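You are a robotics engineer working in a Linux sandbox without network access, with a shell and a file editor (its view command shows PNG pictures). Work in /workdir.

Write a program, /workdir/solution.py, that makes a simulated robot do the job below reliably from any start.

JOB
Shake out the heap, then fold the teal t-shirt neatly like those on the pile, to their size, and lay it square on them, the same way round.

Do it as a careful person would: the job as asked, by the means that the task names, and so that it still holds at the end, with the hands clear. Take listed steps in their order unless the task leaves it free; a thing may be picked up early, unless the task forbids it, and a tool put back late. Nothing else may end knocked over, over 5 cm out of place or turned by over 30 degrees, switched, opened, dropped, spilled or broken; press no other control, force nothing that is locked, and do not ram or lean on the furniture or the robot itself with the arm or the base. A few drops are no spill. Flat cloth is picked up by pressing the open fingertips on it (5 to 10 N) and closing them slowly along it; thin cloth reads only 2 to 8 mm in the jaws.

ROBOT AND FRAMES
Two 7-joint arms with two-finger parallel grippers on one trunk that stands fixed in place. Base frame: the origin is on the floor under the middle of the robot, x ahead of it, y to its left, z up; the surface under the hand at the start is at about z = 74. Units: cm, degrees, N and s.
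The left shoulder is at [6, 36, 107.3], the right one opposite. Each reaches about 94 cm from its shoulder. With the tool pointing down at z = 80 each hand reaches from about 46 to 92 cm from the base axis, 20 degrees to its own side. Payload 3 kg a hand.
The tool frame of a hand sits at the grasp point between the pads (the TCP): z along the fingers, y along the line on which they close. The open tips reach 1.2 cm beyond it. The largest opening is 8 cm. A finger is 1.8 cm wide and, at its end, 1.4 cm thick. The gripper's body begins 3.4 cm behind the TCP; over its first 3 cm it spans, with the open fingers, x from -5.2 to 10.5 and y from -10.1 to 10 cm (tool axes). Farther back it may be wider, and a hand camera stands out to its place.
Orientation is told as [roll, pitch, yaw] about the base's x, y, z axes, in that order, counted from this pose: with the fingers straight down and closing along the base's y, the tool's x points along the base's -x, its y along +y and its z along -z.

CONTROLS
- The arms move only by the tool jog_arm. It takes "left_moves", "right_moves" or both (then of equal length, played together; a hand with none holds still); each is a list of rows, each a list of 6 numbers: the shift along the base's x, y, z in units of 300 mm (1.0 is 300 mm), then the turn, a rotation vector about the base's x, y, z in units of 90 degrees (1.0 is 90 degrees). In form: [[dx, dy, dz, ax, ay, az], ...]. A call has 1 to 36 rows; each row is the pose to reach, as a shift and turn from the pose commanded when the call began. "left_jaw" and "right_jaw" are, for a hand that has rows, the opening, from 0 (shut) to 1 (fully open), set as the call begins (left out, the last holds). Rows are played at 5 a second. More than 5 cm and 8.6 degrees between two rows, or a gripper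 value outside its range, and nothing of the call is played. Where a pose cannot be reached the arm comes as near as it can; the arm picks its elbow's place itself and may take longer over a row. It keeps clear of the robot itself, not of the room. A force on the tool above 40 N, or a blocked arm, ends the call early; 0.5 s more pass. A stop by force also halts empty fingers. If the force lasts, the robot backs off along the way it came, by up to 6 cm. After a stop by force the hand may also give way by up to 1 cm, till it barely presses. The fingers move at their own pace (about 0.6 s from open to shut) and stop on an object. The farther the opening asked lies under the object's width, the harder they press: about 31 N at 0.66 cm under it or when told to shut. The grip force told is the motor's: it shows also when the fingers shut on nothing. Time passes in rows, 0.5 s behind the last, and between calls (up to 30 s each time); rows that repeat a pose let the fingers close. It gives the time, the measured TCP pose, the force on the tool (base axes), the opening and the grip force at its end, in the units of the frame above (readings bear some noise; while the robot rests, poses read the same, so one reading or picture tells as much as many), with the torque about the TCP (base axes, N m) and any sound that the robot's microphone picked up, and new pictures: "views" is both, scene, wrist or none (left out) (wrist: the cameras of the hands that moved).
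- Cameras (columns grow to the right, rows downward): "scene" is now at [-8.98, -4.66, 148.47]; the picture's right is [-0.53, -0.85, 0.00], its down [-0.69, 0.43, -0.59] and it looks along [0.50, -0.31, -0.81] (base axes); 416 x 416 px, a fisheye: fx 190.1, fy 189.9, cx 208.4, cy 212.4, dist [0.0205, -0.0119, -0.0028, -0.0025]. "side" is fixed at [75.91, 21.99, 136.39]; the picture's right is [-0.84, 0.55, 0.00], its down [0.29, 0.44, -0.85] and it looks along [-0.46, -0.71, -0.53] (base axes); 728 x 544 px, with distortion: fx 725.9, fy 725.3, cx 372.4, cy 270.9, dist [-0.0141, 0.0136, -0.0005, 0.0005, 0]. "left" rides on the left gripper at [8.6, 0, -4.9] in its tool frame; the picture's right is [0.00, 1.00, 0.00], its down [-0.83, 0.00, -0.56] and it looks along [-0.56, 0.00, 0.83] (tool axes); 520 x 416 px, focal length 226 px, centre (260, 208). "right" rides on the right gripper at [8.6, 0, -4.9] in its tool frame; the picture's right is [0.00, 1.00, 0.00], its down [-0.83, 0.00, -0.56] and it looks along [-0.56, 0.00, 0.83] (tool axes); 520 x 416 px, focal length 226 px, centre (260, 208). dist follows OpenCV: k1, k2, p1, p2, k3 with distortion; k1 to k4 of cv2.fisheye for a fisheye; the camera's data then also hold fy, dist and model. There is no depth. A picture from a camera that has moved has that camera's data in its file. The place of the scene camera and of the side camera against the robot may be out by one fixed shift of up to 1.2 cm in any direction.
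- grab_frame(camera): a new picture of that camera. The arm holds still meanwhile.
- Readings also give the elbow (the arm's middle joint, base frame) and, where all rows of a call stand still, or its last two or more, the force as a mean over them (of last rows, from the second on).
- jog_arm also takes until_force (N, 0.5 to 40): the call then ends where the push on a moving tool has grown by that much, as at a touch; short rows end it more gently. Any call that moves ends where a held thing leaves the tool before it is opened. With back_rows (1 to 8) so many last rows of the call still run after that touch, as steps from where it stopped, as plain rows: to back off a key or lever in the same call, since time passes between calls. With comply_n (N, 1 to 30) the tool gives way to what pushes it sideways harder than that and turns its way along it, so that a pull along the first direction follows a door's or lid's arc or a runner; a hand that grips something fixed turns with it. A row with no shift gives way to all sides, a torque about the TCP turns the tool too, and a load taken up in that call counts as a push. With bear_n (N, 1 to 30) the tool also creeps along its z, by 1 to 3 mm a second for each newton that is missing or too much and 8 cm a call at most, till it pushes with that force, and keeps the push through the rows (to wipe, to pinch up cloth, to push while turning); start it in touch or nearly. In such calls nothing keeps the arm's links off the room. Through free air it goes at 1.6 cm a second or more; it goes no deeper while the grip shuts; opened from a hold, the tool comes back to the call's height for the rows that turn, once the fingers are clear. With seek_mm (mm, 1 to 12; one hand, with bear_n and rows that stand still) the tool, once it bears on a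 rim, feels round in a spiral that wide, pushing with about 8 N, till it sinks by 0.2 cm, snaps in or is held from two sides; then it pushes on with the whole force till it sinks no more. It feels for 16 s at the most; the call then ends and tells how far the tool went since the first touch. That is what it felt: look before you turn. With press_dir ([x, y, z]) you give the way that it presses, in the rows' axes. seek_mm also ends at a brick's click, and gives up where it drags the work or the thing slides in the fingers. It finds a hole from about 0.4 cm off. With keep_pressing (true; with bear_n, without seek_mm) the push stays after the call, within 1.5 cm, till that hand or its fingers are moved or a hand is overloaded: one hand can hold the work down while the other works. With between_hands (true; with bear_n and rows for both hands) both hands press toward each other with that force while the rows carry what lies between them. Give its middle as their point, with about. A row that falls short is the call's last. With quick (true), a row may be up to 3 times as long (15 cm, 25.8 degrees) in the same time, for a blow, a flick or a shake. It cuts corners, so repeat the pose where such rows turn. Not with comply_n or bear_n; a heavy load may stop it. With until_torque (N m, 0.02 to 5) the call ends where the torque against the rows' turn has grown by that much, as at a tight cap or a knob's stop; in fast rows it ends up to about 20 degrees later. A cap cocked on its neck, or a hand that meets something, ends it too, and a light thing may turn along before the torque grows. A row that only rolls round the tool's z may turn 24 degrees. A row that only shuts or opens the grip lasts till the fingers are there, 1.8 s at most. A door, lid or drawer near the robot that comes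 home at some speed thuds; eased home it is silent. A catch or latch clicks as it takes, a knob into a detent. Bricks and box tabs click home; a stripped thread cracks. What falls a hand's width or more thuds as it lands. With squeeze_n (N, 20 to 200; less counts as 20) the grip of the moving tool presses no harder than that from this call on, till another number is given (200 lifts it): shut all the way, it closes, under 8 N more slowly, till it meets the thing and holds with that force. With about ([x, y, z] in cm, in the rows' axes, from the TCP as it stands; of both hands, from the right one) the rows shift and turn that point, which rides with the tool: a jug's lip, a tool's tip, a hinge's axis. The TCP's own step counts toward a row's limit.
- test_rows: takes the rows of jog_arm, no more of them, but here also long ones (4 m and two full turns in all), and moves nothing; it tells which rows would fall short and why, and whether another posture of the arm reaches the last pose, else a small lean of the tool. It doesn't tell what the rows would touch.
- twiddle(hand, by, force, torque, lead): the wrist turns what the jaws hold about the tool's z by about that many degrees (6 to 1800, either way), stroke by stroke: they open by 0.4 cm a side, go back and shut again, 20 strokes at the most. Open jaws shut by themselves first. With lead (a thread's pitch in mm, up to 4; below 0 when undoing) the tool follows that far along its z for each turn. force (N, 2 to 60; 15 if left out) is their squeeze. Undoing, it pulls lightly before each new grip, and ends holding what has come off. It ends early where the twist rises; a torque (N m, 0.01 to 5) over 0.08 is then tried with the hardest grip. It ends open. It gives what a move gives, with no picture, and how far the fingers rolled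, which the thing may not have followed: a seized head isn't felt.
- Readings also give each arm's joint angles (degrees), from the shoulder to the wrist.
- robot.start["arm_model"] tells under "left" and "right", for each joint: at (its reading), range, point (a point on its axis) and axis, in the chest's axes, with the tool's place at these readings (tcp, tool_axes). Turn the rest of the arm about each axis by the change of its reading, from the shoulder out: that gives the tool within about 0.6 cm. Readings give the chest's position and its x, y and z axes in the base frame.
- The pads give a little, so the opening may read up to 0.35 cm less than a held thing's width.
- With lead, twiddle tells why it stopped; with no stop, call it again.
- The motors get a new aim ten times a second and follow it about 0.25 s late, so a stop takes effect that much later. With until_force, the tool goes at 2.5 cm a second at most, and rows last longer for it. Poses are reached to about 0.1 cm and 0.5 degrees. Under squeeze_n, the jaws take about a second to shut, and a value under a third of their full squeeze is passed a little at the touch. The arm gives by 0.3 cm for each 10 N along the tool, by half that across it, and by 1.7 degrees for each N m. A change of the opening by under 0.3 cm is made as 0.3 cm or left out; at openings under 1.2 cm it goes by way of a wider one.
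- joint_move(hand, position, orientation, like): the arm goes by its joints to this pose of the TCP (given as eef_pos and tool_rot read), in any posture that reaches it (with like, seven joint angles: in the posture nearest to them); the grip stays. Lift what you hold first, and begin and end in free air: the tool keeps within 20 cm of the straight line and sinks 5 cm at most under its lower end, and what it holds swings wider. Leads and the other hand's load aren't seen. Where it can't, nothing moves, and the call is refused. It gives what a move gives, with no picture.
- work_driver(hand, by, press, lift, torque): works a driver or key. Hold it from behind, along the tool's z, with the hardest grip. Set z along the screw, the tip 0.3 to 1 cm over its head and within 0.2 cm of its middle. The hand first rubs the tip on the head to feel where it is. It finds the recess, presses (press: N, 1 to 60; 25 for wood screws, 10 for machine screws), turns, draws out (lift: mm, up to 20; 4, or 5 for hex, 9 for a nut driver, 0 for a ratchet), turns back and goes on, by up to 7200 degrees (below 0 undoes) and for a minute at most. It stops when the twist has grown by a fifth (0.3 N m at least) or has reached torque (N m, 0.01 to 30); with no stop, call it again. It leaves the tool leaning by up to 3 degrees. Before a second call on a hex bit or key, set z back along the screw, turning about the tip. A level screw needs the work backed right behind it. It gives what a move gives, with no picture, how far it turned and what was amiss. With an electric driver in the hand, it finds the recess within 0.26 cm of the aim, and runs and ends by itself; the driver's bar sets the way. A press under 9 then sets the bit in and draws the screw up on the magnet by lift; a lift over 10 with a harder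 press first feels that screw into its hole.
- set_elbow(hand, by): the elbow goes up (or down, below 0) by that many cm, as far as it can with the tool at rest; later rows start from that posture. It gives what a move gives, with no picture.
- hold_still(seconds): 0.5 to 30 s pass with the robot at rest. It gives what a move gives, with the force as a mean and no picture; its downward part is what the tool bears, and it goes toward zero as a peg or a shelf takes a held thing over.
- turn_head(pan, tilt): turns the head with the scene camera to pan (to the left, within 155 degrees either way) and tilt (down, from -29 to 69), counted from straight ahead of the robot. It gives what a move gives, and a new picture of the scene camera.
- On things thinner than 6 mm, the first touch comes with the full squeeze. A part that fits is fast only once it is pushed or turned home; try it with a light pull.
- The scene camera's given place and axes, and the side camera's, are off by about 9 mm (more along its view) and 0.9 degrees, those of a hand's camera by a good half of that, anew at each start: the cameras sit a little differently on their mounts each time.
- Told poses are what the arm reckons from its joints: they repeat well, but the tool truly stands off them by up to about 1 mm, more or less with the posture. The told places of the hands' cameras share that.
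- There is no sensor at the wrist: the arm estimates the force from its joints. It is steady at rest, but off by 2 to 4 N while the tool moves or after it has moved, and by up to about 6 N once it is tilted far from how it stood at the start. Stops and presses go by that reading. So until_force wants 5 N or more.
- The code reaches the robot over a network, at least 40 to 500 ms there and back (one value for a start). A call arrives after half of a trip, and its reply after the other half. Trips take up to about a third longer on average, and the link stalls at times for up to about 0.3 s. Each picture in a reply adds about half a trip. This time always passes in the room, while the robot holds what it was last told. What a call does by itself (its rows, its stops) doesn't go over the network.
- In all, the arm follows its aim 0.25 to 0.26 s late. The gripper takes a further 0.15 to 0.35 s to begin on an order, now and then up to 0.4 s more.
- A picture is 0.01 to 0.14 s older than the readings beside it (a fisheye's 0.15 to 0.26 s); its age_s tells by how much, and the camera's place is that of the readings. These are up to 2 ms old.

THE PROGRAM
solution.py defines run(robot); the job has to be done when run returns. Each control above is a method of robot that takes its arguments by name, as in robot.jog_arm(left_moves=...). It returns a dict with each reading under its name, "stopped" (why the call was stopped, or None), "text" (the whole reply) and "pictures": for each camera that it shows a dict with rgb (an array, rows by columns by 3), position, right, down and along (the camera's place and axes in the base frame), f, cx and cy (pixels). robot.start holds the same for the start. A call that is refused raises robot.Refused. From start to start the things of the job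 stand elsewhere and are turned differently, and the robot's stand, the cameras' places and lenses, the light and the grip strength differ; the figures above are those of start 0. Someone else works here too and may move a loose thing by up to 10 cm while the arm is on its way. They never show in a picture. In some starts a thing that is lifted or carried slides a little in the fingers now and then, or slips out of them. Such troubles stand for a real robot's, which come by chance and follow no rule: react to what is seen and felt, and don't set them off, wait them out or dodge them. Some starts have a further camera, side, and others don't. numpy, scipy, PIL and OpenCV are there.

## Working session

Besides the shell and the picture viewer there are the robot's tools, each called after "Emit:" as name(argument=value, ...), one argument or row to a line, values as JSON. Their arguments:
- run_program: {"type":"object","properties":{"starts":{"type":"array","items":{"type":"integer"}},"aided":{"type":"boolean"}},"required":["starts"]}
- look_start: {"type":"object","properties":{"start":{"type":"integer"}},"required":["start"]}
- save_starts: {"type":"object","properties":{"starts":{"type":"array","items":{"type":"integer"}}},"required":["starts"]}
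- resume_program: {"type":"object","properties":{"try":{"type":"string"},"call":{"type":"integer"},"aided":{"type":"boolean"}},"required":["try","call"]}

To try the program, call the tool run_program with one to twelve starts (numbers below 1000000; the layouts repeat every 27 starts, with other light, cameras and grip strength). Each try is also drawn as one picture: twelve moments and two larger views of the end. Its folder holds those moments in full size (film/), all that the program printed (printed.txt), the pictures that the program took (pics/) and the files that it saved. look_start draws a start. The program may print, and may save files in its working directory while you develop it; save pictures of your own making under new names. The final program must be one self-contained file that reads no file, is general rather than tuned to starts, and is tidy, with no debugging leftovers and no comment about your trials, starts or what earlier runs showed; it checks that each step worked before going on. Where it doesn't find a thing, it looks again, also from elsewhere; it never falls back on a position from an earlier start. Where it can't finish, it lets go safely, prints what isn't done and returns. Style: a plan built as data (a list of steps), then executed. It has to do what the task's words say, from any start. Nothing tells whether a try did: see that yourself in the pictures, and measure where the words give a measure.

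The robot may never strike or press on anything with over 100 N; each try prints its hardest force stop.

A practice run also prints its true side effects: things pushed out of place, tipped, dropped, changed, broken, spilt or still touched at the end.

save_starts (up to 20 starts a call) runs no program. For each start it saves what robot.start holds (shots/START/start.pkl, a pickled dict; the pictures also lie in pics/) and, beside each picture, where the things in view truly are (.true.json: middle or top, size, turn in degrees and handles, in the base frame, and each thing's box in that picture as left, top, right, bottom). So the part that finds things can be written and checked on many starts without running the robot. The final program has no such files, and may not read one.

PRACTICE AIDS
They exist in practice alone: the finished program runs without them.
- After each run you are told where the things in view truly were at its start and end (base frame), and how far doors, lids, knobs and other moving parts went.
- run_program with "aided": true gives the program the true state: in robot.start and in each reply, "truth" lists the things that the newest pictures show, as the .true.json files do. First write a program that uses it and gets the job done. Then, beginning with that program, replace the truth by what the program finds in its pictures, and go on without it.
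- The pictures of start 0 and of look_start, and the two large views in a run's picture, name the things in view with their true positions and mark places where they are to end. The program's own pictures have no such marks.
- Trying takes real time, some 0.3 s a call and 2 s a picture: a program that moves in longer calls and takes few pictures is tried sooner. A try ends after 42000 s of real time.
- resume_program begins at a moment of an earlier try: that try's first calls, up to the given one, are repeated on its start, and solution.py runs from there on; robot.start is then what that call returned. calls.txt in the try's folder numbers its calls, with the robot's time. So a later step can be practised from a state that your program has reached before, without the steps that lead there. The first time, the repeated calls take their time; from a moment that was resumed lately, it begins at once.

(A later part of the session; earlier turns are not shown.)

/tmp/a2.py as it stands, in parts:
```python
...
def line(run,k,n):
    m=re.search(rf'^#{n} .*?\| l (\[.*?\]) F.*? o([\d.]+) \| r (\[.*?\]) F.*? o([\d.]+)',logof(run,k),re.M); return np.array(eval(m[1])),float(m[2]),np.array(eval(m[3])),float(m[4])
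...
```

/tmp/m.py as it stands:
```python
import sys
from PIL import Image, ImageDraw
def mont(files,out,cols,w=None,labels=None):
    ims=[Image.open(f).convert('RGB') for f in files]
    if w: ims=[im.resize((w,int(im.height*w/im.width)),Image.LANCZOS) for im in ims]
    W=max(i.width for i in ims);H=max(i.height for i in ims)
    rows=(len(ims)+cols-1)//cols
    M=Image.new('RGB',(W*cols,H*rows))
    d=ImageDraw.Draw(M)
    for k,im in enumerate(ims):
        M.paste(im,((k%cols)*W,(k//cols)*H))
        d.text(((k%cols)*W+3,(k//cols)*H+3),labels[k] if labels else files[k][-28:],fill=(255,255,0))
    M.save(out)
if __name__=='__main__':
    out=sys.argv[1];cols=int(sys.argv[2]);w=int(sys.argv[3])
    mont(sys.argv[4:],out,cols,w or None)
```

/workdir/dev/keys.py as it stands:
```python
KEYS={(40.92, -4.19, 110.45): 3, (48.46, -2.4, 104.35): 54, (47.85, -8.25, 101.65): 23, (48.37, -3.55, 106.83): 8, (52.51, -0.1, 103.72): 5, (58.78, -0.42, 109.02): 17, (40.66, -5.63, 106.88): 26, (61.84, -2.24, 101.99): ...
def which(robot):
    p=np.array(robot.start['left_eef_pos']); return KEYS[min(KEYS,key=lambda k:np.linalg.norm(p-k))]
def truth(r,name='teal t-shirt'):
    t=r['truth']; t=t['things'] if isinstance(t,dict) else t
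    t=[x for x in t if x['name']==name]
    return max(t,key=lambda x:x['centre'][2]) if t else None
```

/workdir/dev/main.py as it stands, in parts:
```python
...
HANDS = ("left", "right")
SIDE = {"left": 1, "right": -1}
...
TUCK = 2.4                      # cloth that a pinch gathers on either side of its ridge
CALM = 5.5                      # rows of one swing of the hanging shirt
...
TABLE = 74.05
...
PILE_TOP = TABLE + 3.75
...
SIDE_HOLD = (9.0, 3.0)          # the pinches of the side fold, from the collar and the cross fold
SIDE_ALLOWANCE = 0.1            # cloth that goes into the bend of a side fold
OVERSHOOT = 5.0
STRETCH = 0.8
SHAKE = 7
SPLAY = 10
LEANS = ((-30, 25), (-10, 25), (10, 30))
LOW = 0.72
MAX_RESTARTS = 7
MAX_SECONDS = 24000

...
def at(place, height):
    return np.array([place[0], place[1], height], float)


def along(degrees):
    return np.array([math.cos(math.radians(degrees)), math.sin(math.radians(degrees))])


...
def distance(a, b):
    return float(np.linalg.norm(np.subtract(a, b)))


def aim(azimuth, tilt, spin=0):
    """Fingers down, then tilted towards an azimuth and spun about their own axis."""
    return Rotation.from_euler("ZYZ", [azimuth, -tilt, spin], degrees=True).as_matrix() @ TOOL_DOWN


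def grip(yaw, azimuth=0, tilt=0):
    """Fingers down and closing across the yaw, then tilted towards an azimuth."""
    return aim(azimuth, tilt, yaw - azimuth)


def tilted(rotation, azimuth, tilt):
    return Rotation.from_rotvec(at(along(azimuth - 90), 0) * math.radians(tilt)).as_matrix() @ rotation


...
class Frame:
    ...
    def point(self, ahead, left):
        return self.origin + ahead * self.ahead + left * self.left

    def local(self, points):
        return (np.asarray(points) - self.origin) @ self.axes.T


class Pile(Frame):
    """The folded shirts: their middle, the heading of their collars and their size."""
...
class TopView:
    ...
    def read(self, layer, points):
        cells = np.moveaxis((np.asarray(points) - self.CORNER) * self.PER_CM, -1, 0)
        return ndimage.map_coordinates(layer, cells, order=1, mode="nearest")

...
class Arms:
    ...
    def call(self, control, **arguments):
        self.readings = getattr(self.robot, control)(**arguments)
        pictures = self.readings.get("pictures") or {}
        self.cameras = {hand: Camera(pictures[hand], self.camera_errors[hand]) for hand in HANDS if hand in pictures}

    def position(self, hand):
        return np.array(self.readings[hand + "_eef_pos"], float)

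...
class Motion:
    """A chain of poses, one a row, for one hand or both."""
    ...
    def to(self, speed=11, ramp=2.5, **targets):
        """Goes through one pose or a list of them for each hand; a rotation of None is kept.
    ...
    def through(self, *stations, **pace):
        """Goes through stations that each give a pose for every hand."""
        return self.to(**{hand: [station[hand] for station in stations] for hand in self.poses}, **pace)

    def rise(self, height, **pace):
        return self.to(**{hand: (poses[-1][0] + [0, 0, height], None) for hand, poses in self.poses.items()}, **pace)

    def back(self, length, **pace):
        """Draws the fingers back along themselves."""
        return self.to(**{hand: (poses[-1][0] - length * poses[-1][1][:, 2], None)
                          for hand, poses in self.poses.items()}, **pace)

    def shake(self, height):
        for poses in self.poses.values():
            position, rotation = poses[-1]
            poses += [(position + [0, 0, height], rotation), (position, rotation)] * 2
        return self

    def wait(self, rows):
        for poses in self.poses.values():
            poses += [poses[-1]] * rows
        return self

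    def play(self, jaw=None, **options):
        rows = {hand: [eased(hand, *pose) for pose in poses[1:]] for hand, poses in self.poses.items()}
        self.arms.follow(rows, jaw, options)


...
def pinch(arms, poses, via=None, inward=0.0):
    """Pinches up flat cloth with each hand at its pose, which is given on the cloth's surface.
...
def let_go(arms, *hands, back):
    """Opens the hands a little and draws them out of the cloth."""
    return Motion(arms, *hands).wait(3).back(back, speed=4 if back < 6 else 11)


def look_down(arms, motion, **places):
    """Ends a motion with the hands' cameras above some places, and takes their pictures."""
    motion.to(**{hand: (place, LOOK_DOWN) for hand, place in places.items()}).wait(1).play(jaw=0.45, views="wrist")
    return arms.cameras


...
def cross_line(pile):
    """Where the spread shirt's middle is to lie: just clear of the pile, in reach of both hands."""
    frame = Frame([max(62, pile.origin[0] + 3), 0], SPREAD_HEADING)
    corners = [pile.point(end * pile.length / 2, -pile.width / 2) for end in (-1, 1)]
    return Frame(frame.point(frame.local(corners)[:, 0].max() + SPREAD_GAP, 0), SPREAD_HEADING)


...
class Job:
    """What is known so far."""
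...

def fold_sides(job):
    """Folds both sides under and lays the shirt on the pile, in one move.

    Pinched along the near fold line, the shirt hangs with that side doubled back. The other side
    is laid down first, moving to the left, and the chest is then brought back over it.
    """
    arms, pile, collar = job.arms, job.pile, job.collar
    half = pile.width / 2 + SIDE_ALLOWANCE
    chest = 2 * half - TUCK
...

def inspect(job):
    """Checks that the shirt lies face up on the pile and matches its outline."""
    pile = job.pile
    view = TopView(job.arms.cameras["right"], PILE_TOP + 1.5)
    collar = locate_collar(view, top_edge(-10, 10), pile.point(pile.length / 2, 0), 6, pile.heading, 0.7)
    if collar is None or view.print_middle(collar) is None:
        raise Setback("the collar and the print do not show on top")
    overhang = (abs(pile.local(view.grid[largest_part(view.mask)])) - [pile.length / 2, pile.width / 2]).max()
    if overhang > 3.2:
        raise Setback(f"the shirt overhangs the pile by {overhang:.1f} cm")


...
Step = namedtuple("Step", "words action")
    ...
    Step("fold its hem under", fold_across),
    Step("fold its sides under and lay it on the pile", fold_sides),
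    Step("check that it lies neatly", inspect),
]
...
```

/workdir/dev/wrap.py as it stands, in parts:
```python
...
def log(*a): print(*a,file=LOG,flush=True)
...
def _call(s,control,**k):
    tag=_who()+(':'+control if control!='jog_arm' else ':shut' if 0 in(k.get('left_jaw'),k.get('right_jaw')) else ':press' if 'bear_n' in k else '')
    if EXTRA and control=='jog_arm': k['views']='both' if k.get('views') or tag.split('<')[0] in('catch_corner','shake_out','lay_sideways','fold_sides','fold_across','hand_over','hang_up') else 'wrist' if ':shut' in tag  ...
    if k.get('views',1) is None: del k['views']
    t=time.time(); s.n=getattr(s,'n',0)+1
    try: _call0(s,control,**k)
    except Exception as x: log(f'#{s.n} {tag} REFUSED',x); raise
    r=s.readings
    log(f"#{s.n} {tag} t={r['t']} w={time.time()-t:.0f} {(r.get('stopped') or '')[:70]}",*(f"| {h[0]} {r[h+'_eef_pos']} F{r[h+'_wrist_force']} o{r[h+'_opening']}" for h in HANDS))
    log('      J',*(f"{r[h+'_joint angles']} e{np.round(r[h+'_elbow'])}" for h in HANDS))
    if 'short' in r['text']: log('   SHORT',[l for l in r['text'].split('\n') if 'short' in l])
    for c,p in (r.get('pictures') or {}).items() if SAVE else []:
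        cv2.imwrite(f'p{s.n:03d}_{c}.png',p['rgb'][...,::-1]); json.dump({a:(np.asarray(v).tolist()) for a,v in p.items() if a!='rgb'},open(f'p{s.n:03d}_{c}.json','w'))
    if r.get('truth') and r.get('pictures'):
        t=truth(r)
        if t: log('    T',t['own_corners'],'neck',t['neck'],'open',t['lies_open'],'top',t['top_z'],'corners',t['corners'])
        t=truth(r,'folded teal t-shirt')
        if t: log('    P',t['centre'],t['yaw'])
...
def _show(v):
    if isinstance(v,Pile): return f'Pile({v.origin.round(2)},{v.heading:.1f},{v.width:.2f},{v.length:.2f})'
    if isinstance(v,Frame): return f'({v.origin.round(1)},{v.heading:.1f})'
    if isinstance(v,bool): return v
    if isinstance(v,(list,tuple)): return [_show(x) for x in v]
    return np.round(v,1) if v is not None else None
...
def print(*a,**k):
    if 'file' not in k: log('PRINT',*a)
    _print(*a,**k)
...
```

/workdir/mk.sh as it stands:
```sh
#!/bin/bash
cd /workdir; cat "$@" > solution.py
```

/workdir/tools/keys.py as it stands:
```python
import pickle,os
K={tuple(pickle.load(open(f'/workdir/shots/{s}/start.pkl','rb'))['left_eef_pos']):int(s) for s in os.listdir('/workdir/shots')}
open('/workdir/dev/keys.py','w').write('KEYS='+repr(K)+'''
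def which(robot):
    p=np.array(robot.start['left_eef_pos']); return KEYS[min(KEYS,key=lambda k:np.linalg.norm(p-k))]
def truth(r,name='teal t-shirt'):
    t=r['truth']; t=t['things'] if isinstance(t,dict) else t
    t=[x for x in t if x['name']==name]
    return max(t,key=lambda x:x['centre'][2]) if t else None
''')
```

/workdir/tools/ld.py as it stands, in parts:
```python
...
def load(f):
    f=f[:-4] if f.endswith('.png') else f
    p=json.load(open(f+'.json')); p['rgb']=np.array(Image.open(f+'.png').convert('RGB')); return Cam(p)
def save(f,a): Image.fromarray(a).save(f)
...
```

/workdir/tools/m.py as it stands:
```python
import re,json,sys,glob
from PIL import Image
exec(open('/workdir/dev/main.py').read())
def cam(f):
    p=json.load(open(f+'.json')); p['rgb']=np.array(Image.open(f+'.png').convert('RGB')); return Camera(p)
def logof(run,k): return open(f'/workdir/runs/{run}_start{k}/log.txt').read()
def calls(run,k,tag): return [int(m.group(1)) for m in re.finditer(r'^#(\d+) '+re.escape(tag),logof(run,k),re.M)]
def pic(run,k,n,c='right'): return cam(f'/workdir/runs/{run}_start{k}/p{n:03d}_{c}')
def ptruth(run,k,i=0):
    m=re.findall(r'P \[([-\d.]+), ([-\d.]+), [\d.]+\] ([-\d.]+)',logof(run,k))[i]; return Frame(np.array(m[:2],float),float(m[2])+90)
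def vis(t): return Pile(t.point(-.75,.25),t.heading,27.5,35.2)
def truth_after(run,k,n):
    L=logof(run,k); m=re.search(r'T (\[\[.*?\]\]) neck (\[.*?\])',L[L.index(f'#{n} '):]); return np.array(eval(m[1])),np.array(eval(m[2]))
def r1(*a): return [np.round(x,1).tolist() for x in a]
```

View /tmp/m47.png

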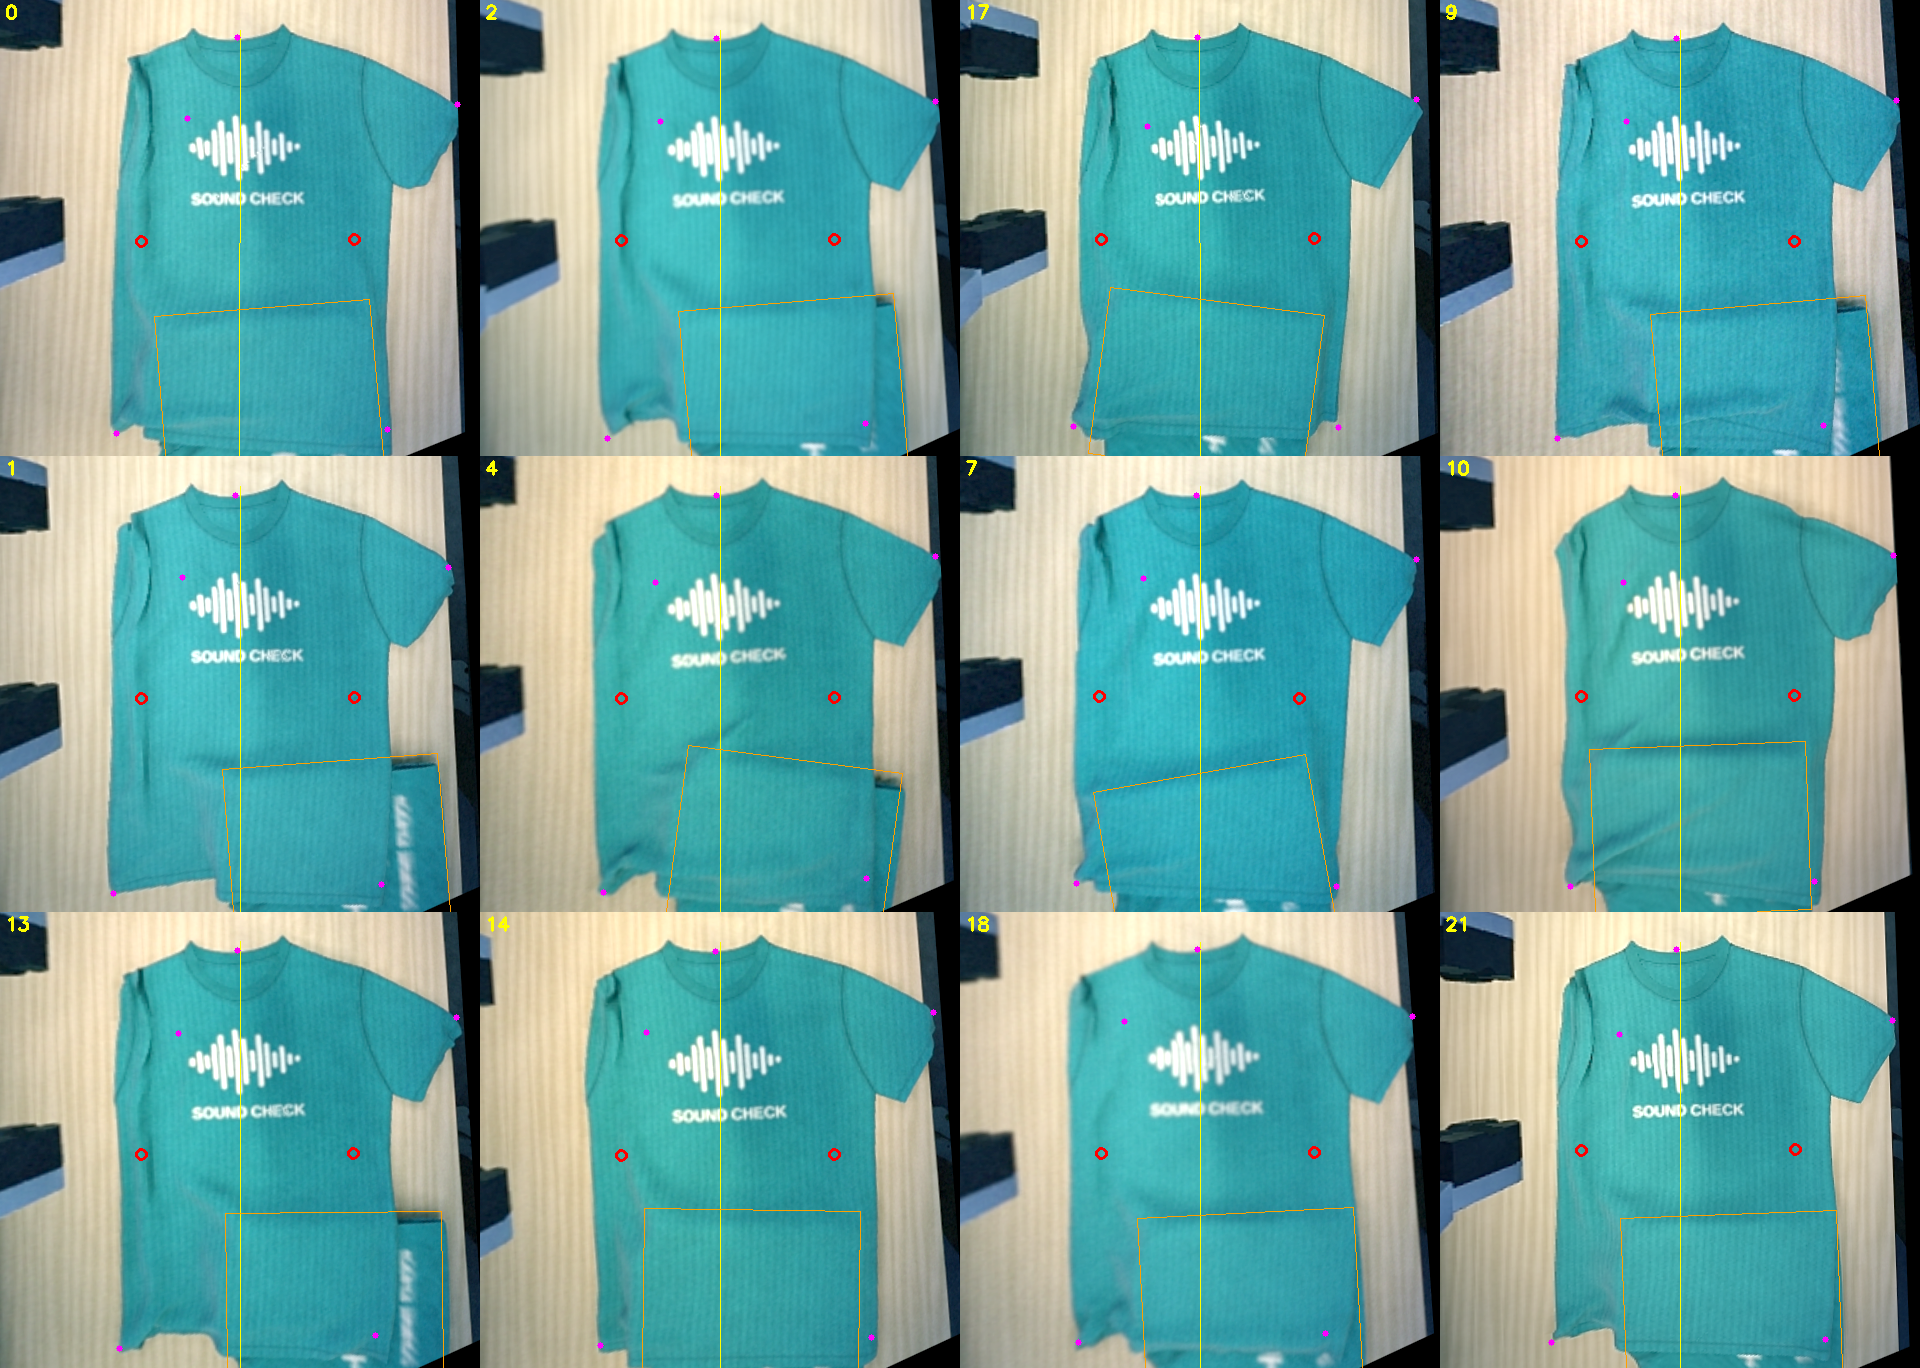

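View /tmp/m48.png

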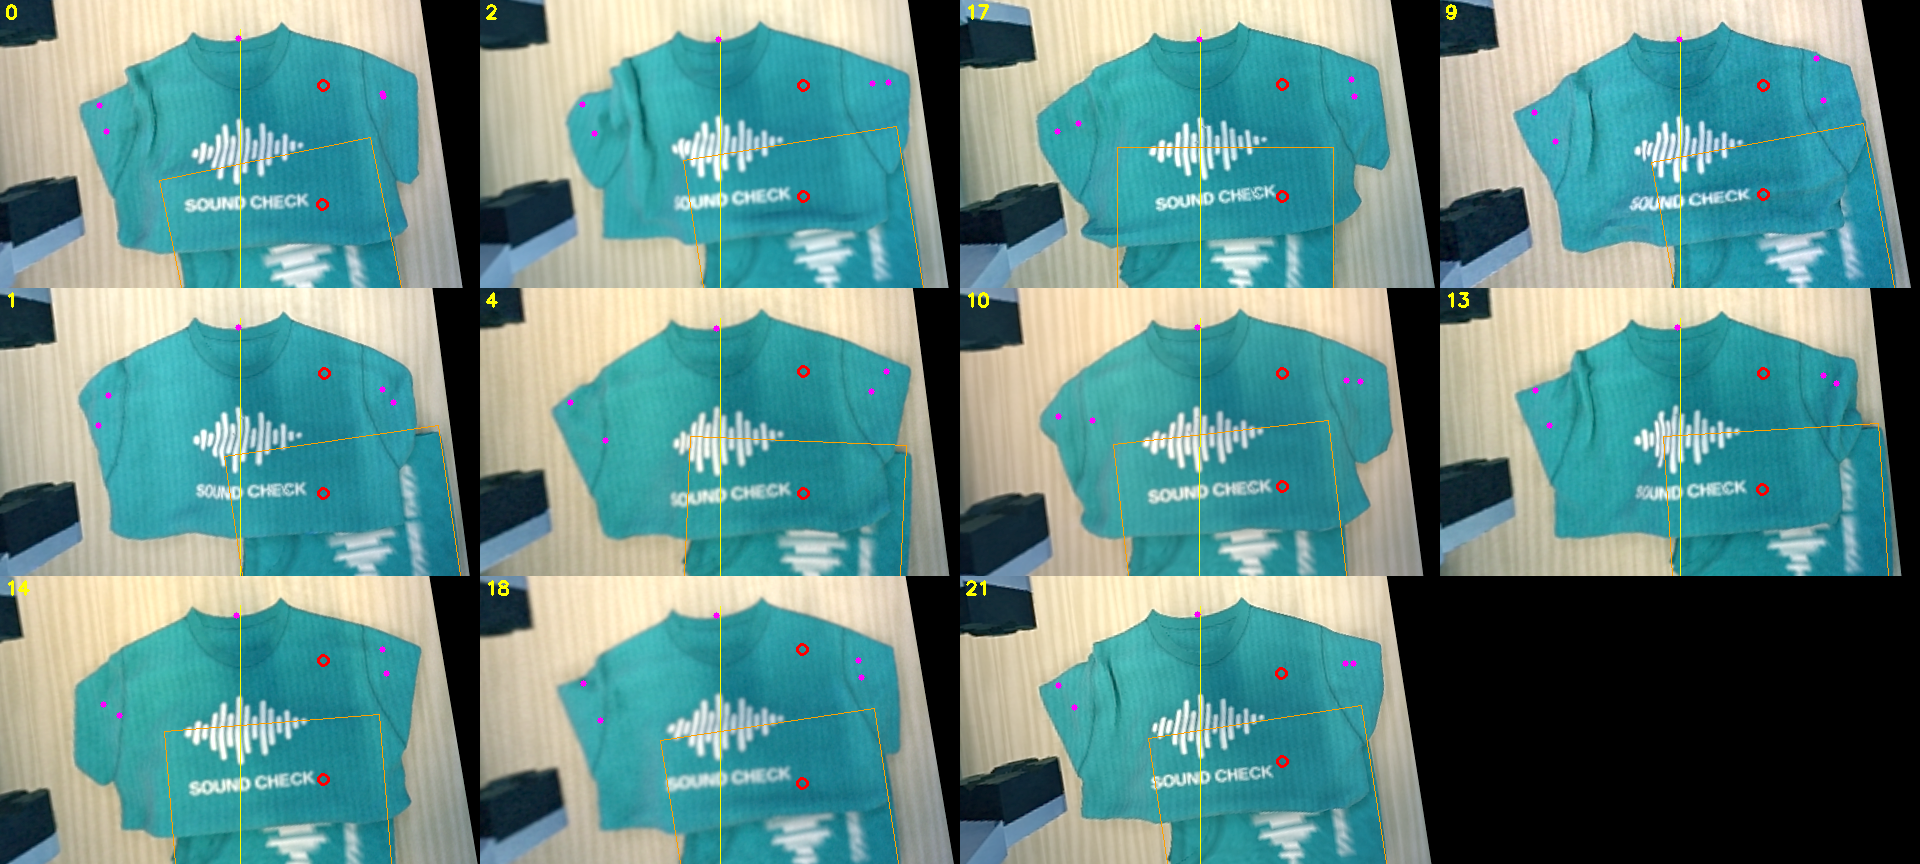

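```bash
cd /workdir; python - <<'E'
from PIL import Image
ims=[]
for k in (0,14,18):
    for f,box in ((f'p036_left',None),(f'p036_right',None),(f'p037_left',None),('p037_scene',(90,190,230,302))):
        im=Image.open(f'runs/027_start{k}/{f}.png').convert('RGB')
        if box: im=im.crop(box)
        ims.append(im.resize((480,384),Image.LANCZOS))
M=Image.new('RGB',(480*4,384*3))
for i,im in enumerate(ims): M.paste(im,(i%4*480,i//4*384))
M.save('/tmp/m49.png')
E
python - <<'E'
exec(open('/workdir/tools/m.py').read())
import pickle
for k in range(27):
    s=pickle.load(open(f'/workdir/shots/{k}/start.pkl','rb'))
    T=json.load(open(glob.glob(f'/workdir/shots/{k}/pics/*scene*.true.json')[0]))
    T=T if isinstance(T,list) else T.get('things',T)
    p=max([t for t in T if t['name'].startswith('folded')],key=lambda t:t['centre'][2])
    P=Pile(p['centre'][:2],p['yaw']+90,27.7,35.7); line=cross_line(P)
    L=line.point(0,-19.5-1.5); R=line.point(0,16-1.5)
    def gap(q):
        d=abs(P.local(q))-[17.85,13.85]; return np.linalg.norm(np.maximum(d,0))
    print(k,'side' in s['pictures'],r1(P.origin,P.heading),'L',*r1(L,distance(L,[6,36]),gap(L)),'R',*r1(R,gap(R)))
E
```

```text
0 True [[53.8, -6.5], 3.0] L [38.5, -27.4] 71.3 6.3 R [73.9, -30.5] 11.2
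1 True [[43.2, -10.6], 1.0] L [38.1, -31.9] 75.1 7.3 R [73.5, -35.0] 16.3
2 True [[47.5, -12.5], 1.0] L [38.0, -33.4] 76.4 6.9 R [73.4, -36.5] 13.0
3 True [[55.4, -7.1], -5.0] L [38.7, -25.6] 69.7 6.0 R [74.0, -28.7] 6.5
4 True [[48.2, -10.5], -10.0] L [38.2, -31.1] 74.4 8.1 R [73.6, -34.2] 12.3
5 True [[48.9, -7.8], 2.0] L [38.4, -28.9] 72.5 6.9 R [73.8, -32.0] 12.8
6 True [[52.6, -7.5], 2.0] L [38.4, -28.3] 72.0 6.4 R [73.8, -31.4] 11.0
7 True [[55.7, -12.6], 8.0] L [37.9, -34.6] 77.5 6.2 R [73.3, -37.7] 13.5
8 True [[54.0, -9.4], 6.0] L [38.2, -31.1] 74.4 6.1 R [73.6, -34.2] 12.9
9 True [[45.4, -12.9], 1.0] L [37.9, -34.0] 76.9 7.1 R [73.3, -37.1] 14.5
10 True [[56.2, -10.0], -1.0] L [38.3, -29.6] 73.1 6.0 R [73.7, -32.7] 8.5
11 True [[47.9, -11.8], -4.0] L [38.2, -31.2] 74.5 6.2 R [73.6, -34.3] 11.5
12 True [[52.9, -11.3], 3.0] L [38.1, -32.3] 75.5 6.3 R [73.5, -35.4] 11.4
13 True [[44.2, -8.2], -3.0] L [38.4, -28.2] 72.0 6.5 R [73.8, -31.3] 15.1
14 True [[54.0, -10.8], -5.0] L [38.4, -29.4] 72.9 6.0 R [73.7, -32.5] 7.0
15 True [[49.7, -12.7], 4.0] L [37.9, -34.2] 77.1 6.8 R [73.3, -37.3] 13.0
16 True [[48.5, -6.5], -1.0] L [38.6, -26.8] 70.7 6.6 R [73.9, -29.9] 12.1
17 True [[57.9, -9.8], -9.0] L [38.4, -29.2] 72.8 8.4 R [73.7, -32.3] 6.1
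18 True [[50.5, -7.0], -1.0] L [38.5, -27.1] 71.0 6.5 R [73.9, -30.2] 10.7
19 True [[43.1, -13.4], 5.0] L [37.8, -35.8] 78.5 8.0 R [73.2, -38.9] 17.2
20 True [[45.3, -7.4], -2.0] L [38.5, -27.6] 71.5 6.6 R [73.9, -30.7] 14.3
21 True [[49.9, -7.7], 0.0] L [38.5, -28.1] 71.9 6.6 R [73.8, -31.2] 11.4
22 True [[46.4, -8.2], 7.0] L [38.2, -30.8] 74.2 7.6 R [73.6, -33.9] 16.2
23 True [[57.3, -11.9], 6.0] L [38.0, -33.3] 76.3 6.5 R [73.4, -36.4] 12.2
24 True [[52.2, -10.1], -5.0] L [38.4, -28.8] 72.5 6.0 R [73.8, -31.9] 8.2
25 True [[49.1, -9.7], 4.0] L [38.2, -31.3] 74.6 6.9 R [73.5, -34.4] 13.4
26 True [[51.6, -10.2], 2.0] L [38.2, -31.0] 74.4 6.5 R [73.6, -34.1] 11.3
```

View /tmp/m49.png

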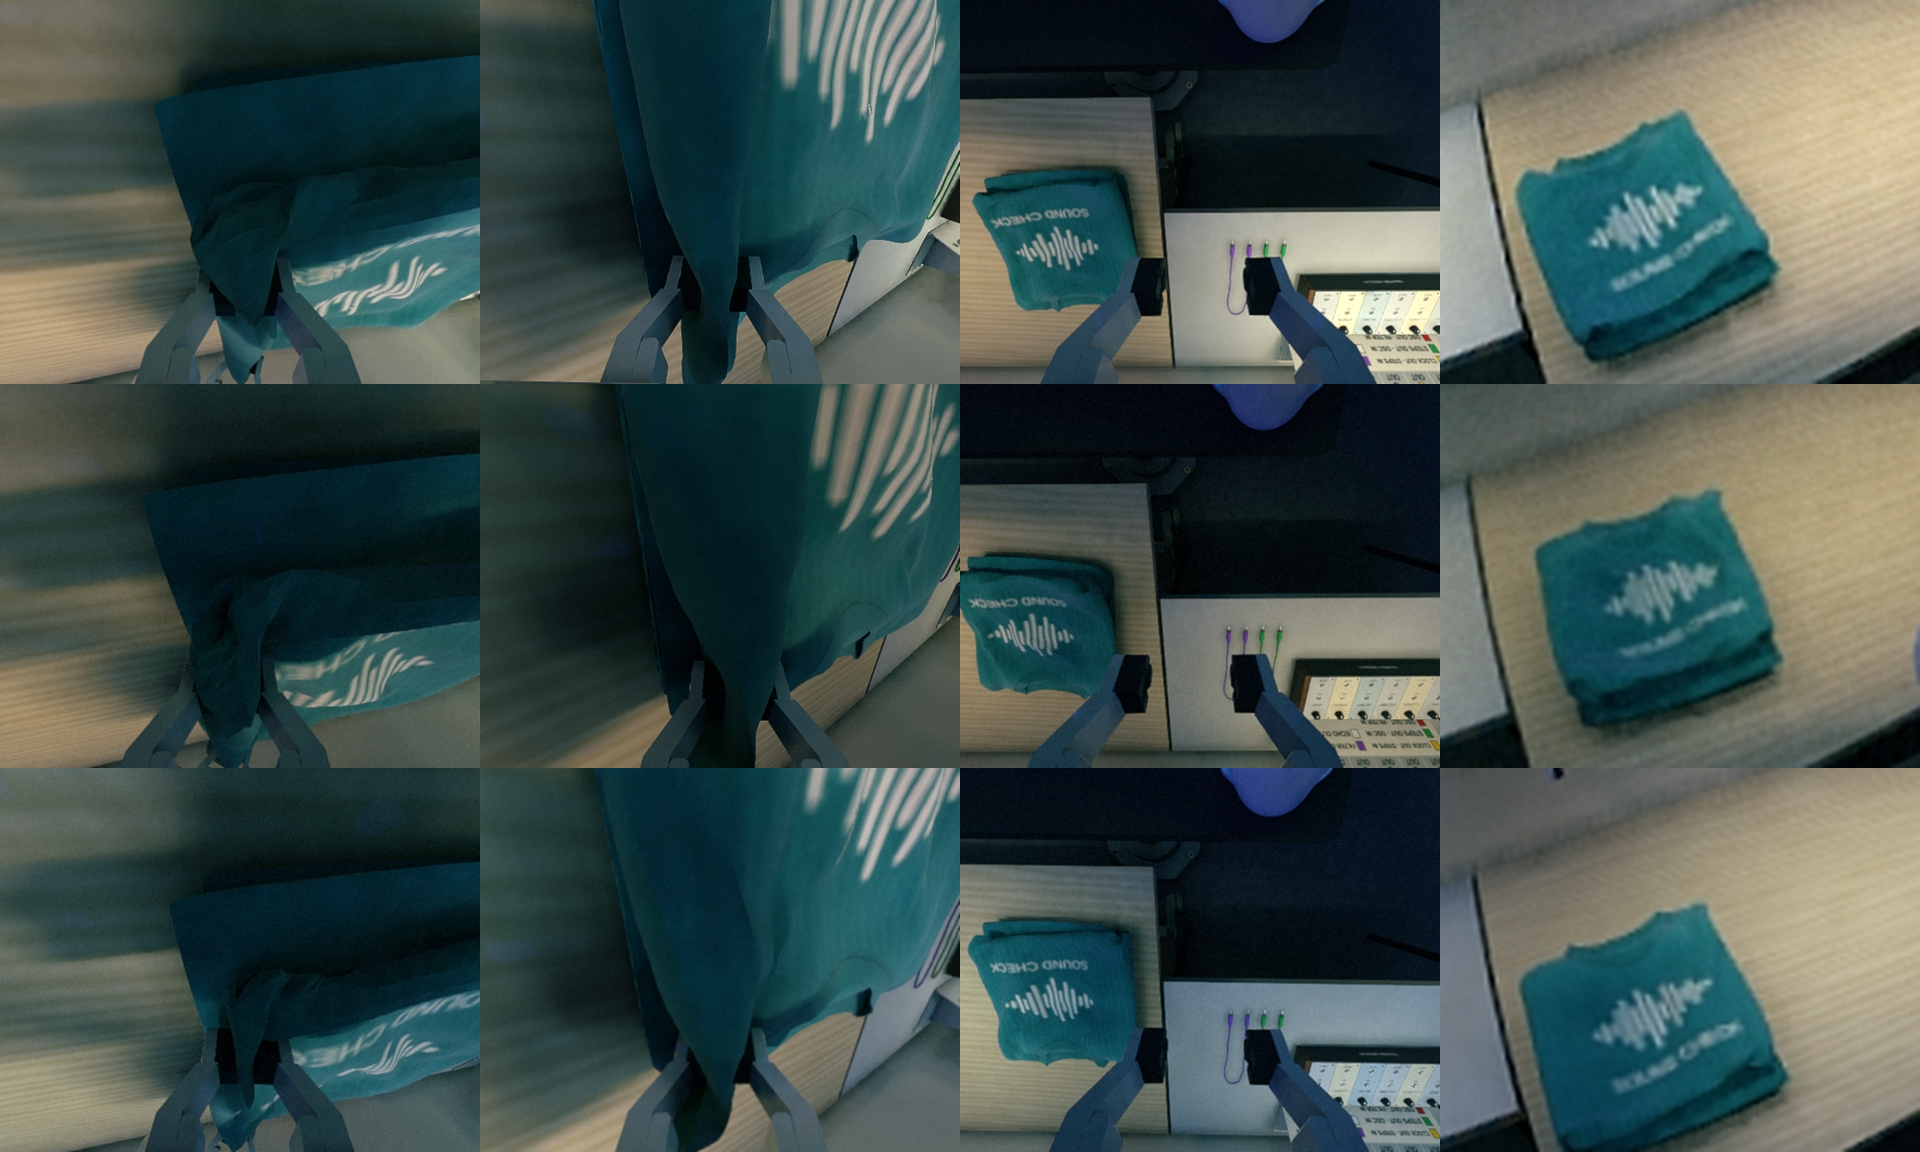

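```bash
cd /workdir; cp dev/main.py dev/main_027.py; sed -n '30,40p' runs/027_start0/calls.txt | cut -c1-150; grep '> pile' runs/027_start0/log.txt; python - <<'E'
s=open('/workdir/dev/main.py').read()
a=s.index('def fold_sides(job):'); b=s.index('def inspect(job):')
s=s[:a]+'''def side_grip(hand, heading, lean=0):
    """Closing across a side fold, leaning away from the other hand and towards the shirt's left."""
    return tilted(grip(heading, heading, SIDE[hand] * SPLAY), heading + 90, lean)


def side_station(place, height, heading, span, leans):
    """Both hands on a side fold, given by its middle and the heading of the collar."""
    return {hand: (at(place - SIDE[hand] * span / 2 * along(heading), height), side_grip(hand, heading, lean))
            for hand, lean in zip(HANDS, leans)}


def lift_by_side(job):
    """Pinches the shirt along its near fold line and hangs it over the pile, that side doubled back."""
    arms, pile, collar = job.arms, job.pile, job.collar
    half = pile.width / 2 + SIDE_ALLOWANCE
    holds = {"left": at(collar.point(collar.local(job.fold)[0] + SIDE_HOLD[1], -half), PILE_TOP + 0.4),
             "right": at(collar.point(-SIDE_HOLD[0], -half), TABLE + 0.3)}
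    pinch(arms, {hand: (holds[hand], side_grip(hand, collar.heading)) for hand in HANDS}, inward=1)
    span = arms.span() + STRETCH
    start = (arms.position("left") + arms.position("right"))[:2] / 2
    lift = Motion(arms).through(side_station(start + [9, 2], 100, collar.heading, span, (0, 0)),
                                side_station(start + [8, 10], 127, collar.heading + 25, span, (0, 10)), speed=8)
    if SHAKE:
        lift.shake(SHAKE)
    above = pile.point(pile.length / 2 - SIDE_HOLD[0] - span / 2, pile.width / 2 + OVERSHOOT - 25)
    turning = [side_station(above, 129, pile.heading - rest, span, np.multiply(LEANS[0], 1 - rest / 70))
               for rest in (40, 20, 0)]
    lift.through(*turning, speed=7, ramp=CALM).wait(2).play()


def lay_on_pile(job):
    """Lays the far side down first, moving to the left, and brings the chest back over it."""
    arms, pile, span = job.arms, job.pile, job.arms.span()
    half, chest = pile.width / 2, pile.width - TUCK
    middle = pile.length / 2 - SIDE_HOLD[0] - span / 2 + STRETCH / 2

    def station(left, up, leans, slack=0):
        return side_station(pile.point(middle, left), PILE_TOP + up, pile.heading, span - slack, leans)

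    Motion(arms).through(station(half + OVERSHOOT, chest + 0.5, LEANS[1]), speed=3.5, ramp=CALM).play()
    Motion(arms).through(station(half - chest / 2, LOW * chest, LEANS[1]), station(END[0] - half + 0.8, END[1] + 3.4, LEANS[2]),
                         station(END[0] - half, END[1], LEANS[2], STRETCH), speed=3.5, ramp=3).wait(1).play()
    look_down(arms, let_go(arms, back=5).rise(8), left=[32, 24, 112], right=at(pile.origin + [2, -2], 118))


'''+s[b:]
s=s.replace('''    Step("fold its sides under and lay it on the pile", fold_sides),
''','''    Step("lift it by one side", lift_by_side),
    Step("lay it on the pile with its sides folded under", lay_on_pile),
''')
s=s.replace("LOW = 0.72\n","LOW = 0.72\nEND = (2.3, 3.6)\n").replace("OVERSHOOT = 5.0","OVERSHOOT = 0.5")
open('/workdir/dev/main.py','w').write(s)
w=open('/workdir/dev/wrap.py').read()
w=w.replace("'fold_sides','fold_across'","'lift_by_side','lay_on_pile','fold_across'")
w+='''
def profile(job):
    arms,pile=job.arms,job.pile
    for az,d in((90,27),(135,31)):
        goal=(at(pile.origin-d*along(az+pile.heading),86.5),aim(az+pile.heading,45))
        Motion(arms,'right').to(right=[(goal[0]+[0,0,14 if az==90 else 2],goal[1]),goal]).wait(1).play(jaw=1,views='wrist')
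    Motion(arms,'right').rise(20).play()
    if 'side' in arms.robot.start['pictures'] or FORCE_SIDE:
        try: arms.call('grab_frame',camera='side')
        except Exception: pass
FORCE_SIDE=False
def resumed(robot,pile,error,script):
    try:
        job=Job(robot); job.pile=pile; job.arms.camera_errors['right']=np.array(error); log('  > pile',_show(pile),np.array(error))
        script(job)
    except Exception: log(traceback.format_exc()); print('EXC')
'''
open('/workdir/dev/wrap.py','w').write(w)
E
```

```text
30 95.5 s jog_arm
31 100.3 s jog_arm
32 103.6 s jog_arm
33 105.9 s jog_arm
34 111.6 s jog_arm
35 117.8 s jog_arm
36 122.0 s jog_arm
37 126.0 s jog_arm
38 131.0 s jog_arm
  > pile Pile([53.79 -6.46],2.6,27.53,35.62) [ 0.41 -0.77 -0.27]
```

```bash
cd /workdir; cat > dev/r1.py <<'E'
FORCE_SIDE=True
def reposition(job):
    arms,pile=job.arms,job.pile; span=arms.span()
    above = pile.point(pile.length / 2 - SIDE_HOLD[0] - span / 2, pile.width / 2 + OVERSHOOT - 25)
    Motion(arms).through(side_station(above,129,pile.heading,span,LEANS[0]),speed=3,ramp=CALM).play()
def script(job):
    arms,pile=job.arms,job.pile
    reposition(job); lay_on_pile(job); profile(job)
    m=Motion(arms,'right'); g=grip(pile.heading+90)
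    m.to(right=(at(pile.point(12,-20),105),grip(pile.heading+90)))
    for s in (11,-11):
        p=pile.point(s,-12)
        m.to(right=(at(p,PILE_TOP+8),g)).to(right=(at(p,PILE_TOP+1.2+2.0),g),speed=2).wait(2).rise(6,speed=4)
    look_down(arms,m,right=at(pile.origin+[2,-2],118)); profile(job)
def run(robot): resumed(robot,Pile([53.79,-6.46],2.6,27.53,35.62),[0.41,-0.77,-0.27],script)
E
./mk.sh dev/main.py dev/keys.py dev/wrap.py dev/r1.py
```

```text
(no output)
```

Emit:
resume_program(
  try="027_start0",
  call=35,
  aided=true,
)

```text
start 0: the program ran to its end; ended at 147 s after 10 calls; force stops 0; side effects: none; picture: runs/028_start0/film.png
truly, at the start (base frame, cm): teal t-shirt middle [58.0, -39.7, 78.4], its own corners (two of the hem, then the upper outer ends) [[48.6, -40.5, 74.4], [59.1, -37.9, 74.2], [50.0, -52.3, 75.2], [51.1, -33.8, 74.1]], the middle of its top edge [68.9, -42.9, 74.5], 12% lying open; folded teal t-shirt middle [53.8, -6.5, 76.9], turned -87.0 degrees; folded teal t-shirt middle [55.4, -5.8, 74.9], turned -90.0 degrees
truly, at the end (base frame, cm): teal t-shirt middle [53.6, -6.8, 79.3], its own corners (two of the hem, then the upper outer ends) [[66.3, -4.6, 78.1], [66.8, -12.5, 79.9], [61.3, -0.9, 78.9], [57.8, -11.9, 78.0]], the middle of its top edge [70.5, -6.4, 78.1], 27% lying open; folded teal t-shirt middle [53.8, -6.5, 76.9], turned -87.0 degrees; folded teal t-shirt middle [55.4, -5.8, 74.9], turned -90.0 degrees
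EXC
```

```bash
cd /workdir; cut -c1-250 runs/028_start0/log.txt | grep -v '^ *J'; ls runs/028_start0
```

```text
  > pile Pile([53.79 -6.46],2.6,27.53,35.62) [ 0.41 -0.77 -0.27]
#1 reposition<script t=120.1 w=63  | l [42.29, -17.73, 128.92] F[-0.6, 1.5, -2.2] o0.71 | r [63.08, -16.8, 129.05] F[-0.1, 0.6, -1.0] o0.85
#2 lay_on_pile<script t=124.0 w=113  | l [41.53, 7.26, 103.51] F[1.3, -0.4, -0.5] o0.71 | r [62.34, 8.23, 103.38] F[-0.5, 3.1, -1.5] o0.85
    T [[66.2, -4.6, 78.1], [64.9, 9.9, 95.5], [61.3, 6.7, 83.9], [57.8, -11.8, 78.1]] neck [70.3, 10.5, 92.2] open 0.17 top 105.2 corners [[36.8, 10.0, 84.1], [38.1, -0.9, 79.1], [66.2, -4.6, 78.1], [72.2, 12.6, 84.8]]
    P [53.8, -6.5, 76.9] -87.0
#3 lay_on_pile<script t=127.7 w=117  | l [43.12, -18.4, 81.42] F[-0.2, 0.7, 2.5] o0.71 | r [63.15, -17.56, 81.43] F[0.3, -0.2, 0.6] o0.82
    T [[66.3, -4.6, 78.1], [66.6, -12.6, 79.9], [61.2, -0.9, 78.8], [57.8, -11.9, 78.0]] neck [70.5, -6.4, 78.1] open 0.26 top 83.5 corners [[37.4, 4.9, 81.4], [39.7, -19.1, 80.4], [70.3, -19.9, 81.2], [69.1, 7.4, 79.8]]
    P [53.8, -6.5, 76.9] -87.0
#4 look_down<lay_on_pile t=137.1 w=298  | l [31.95, 23.97, 111.94] F[0.6, -0.2, -1.4] o3.6 | r [55.68, -8.43, 117.99] F[-1.1, 0.8, 0.3] o3.64
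    T [[66.3, -4.6, 78.1], [66.8, -12.5, 79.9], [61.3, -0.9, 78.9], [57.8, -11.9, 78.0]] neck [70.5, -6.4, 78.1] open 0.27 top 83.3 corners [[37.3, 5.2, 81.1], [39.1, -18.4, 80.6], [70.5, -20.7, 79.8], [69.1, 7.5, 79.7]]
    P [53.8, -6.5, 76.9] -87.0
#5 profile<script t=140.4 w=8  | l [31.99, 23.97, 111.94] F[1.5, 0.4, -0.7] o3.6 | r [55.08, -33.42, 86.46] F[0.7, 0.3, -0.2] o7.99
    T [[66.3, -4.6, 78.1], [66.8, -12.5, 79.9], [61.3, -0.9, 78.9], [57.8, -11.9, 78.0]] neck [70.5, -6.4, 78.1] open 0.27 top 83.3 corners [[37.3, 5.2, 81.1], [39.1, -18.4, 80.6], [70.5, -20.7, 79.8], [69.1, 7.5, 79.7]]
    P [53.8, -6.5, 76.9] -87.0
#6 profile<script t=142.8 w=6  | l [31.98, 23.98, 111.94] F[1.4, 0.8, 0.3] o3.6 | r [74.73, -27.86, 86.79] F[0.8, 0.9, -1.1] o7.99
   SHORT ['right hand out of reach, approached as far as the arm can: row 4 (row 4: the arm is stretched; short by 0.8 cm and 2.0 degrees)']
    T [[66.3, -4.6, 78.1], [66.8, -12.5, 79.9], [61.3, -0.9, 78.9], [57.8, -11.9, 78.0]] neck [70.5, -6.4, 78.1] open 0.27 top 83.3 corners [[37.3, 5.2, 81.1], [39.1, -18.4, 80.6], [70.5, -20.7, 79.8], [69.1, 7.5, 79.7]]
    P [53.8, -6.5, 76.9] -87.0
#7 profile<script t=144.3 w=3  | l [31.98, 23.96, 111.94] F[1.0, 0.7, 0.7] o3.6 | r [74.53, -27.92, 95.37] F[0.1, 1.1, 0.0] o7.99
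   SHORT ['right hand out of reach, approached as far as the arm can: row 2 (row 2: the arm is stretched; short by 3.5 cm and 0.0 degrees)']
#8 profile<script t=145.3 w=2  | l [31.98, 23.97, 111.94] F[0.9, 0.4, 0.6] o3.6 | r [74.4, -27.93, 96.56] F[-0.7, -0.2, -1.3] o7.99
   SHORT ['right hand out of reach, approached as far as the arm can: row 1 (row 1: the arm is stretched; short by 3.6 cm and 0.0 degrees)']
#9 profile<script t=146.2 w=2  | l [31.97, 23.97, 111.94] F[1.0, 1.1, 0.5] o3.6 | r [74.29, -27.96, 97.49] F[-0.7, 0.1, -1.4] o7.99
   SHORT ['right hand out of reach, approached as far as the arm can: row 1 (row 1: the arm is stretched; short by 3.1 cm and 0.0 degrees)']
#10 profile<script t=147.3 w=2  | l [31.99, 23.96, 111.93] F[1.1, 1.0, 0.7] o3.6 | r [74.14, -27.98, 98.67] F[0.4, -0.1, -1.2] o7.99
   SHORT ['right hand out of reach, approached as far as the arm can: row 1 (row 1: the arm is stretched; short by 6.2 cm and 0.0 degrees)']
Traceback (most recent call last):
  File "solution.py", line 1028, in resumed
    script(job)
    ~~~~~~^^^^^
  File "solution.py", line 1037, in script
    reposition(job); lay_on_pile(job); profile(job)
                                       ~~~~~~~^^^^^
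  File "solution.py", line 1020, in profile
    Motion(arms,'right').rise(20).play()
    ~~~~~~~~~~~~~~~~~~~~~~~~~~~~~~~~~~^^
  File "solution.py", line 526, in play
    self.arms.follow(rows, jaw, options)
    ~~~~~~~~~~~~~~~~^^^^^^^^^^^^^^^^^^^^
  File "solution.py", line 443, in follow
    raise Setback("an arm cannot reach where it should go")
<run_path>.Setback: an arm cannot reach where it should go

PRINT EXC
calls.txt
film
film.png
log.txt
p002_left.json
p002_left.png
p002_right.json
p002_right.png
p002_scene.json
p002_scene.png
p003_left.json
p003_left.png
p003_right.json
p003_right.png
p003_scene.json
p003_scene.png
p004_left.json
p004_left.png
p004_right.json
p004_right.png
p004_scene.json
p004_scene.png
p005_right.json
p005_right.png
p005_scene.json
p005_scene.png
p006_right.json
p006_right.png
p006_scene.json
p006_scene.png
pics
printed.txt
solution.py
```

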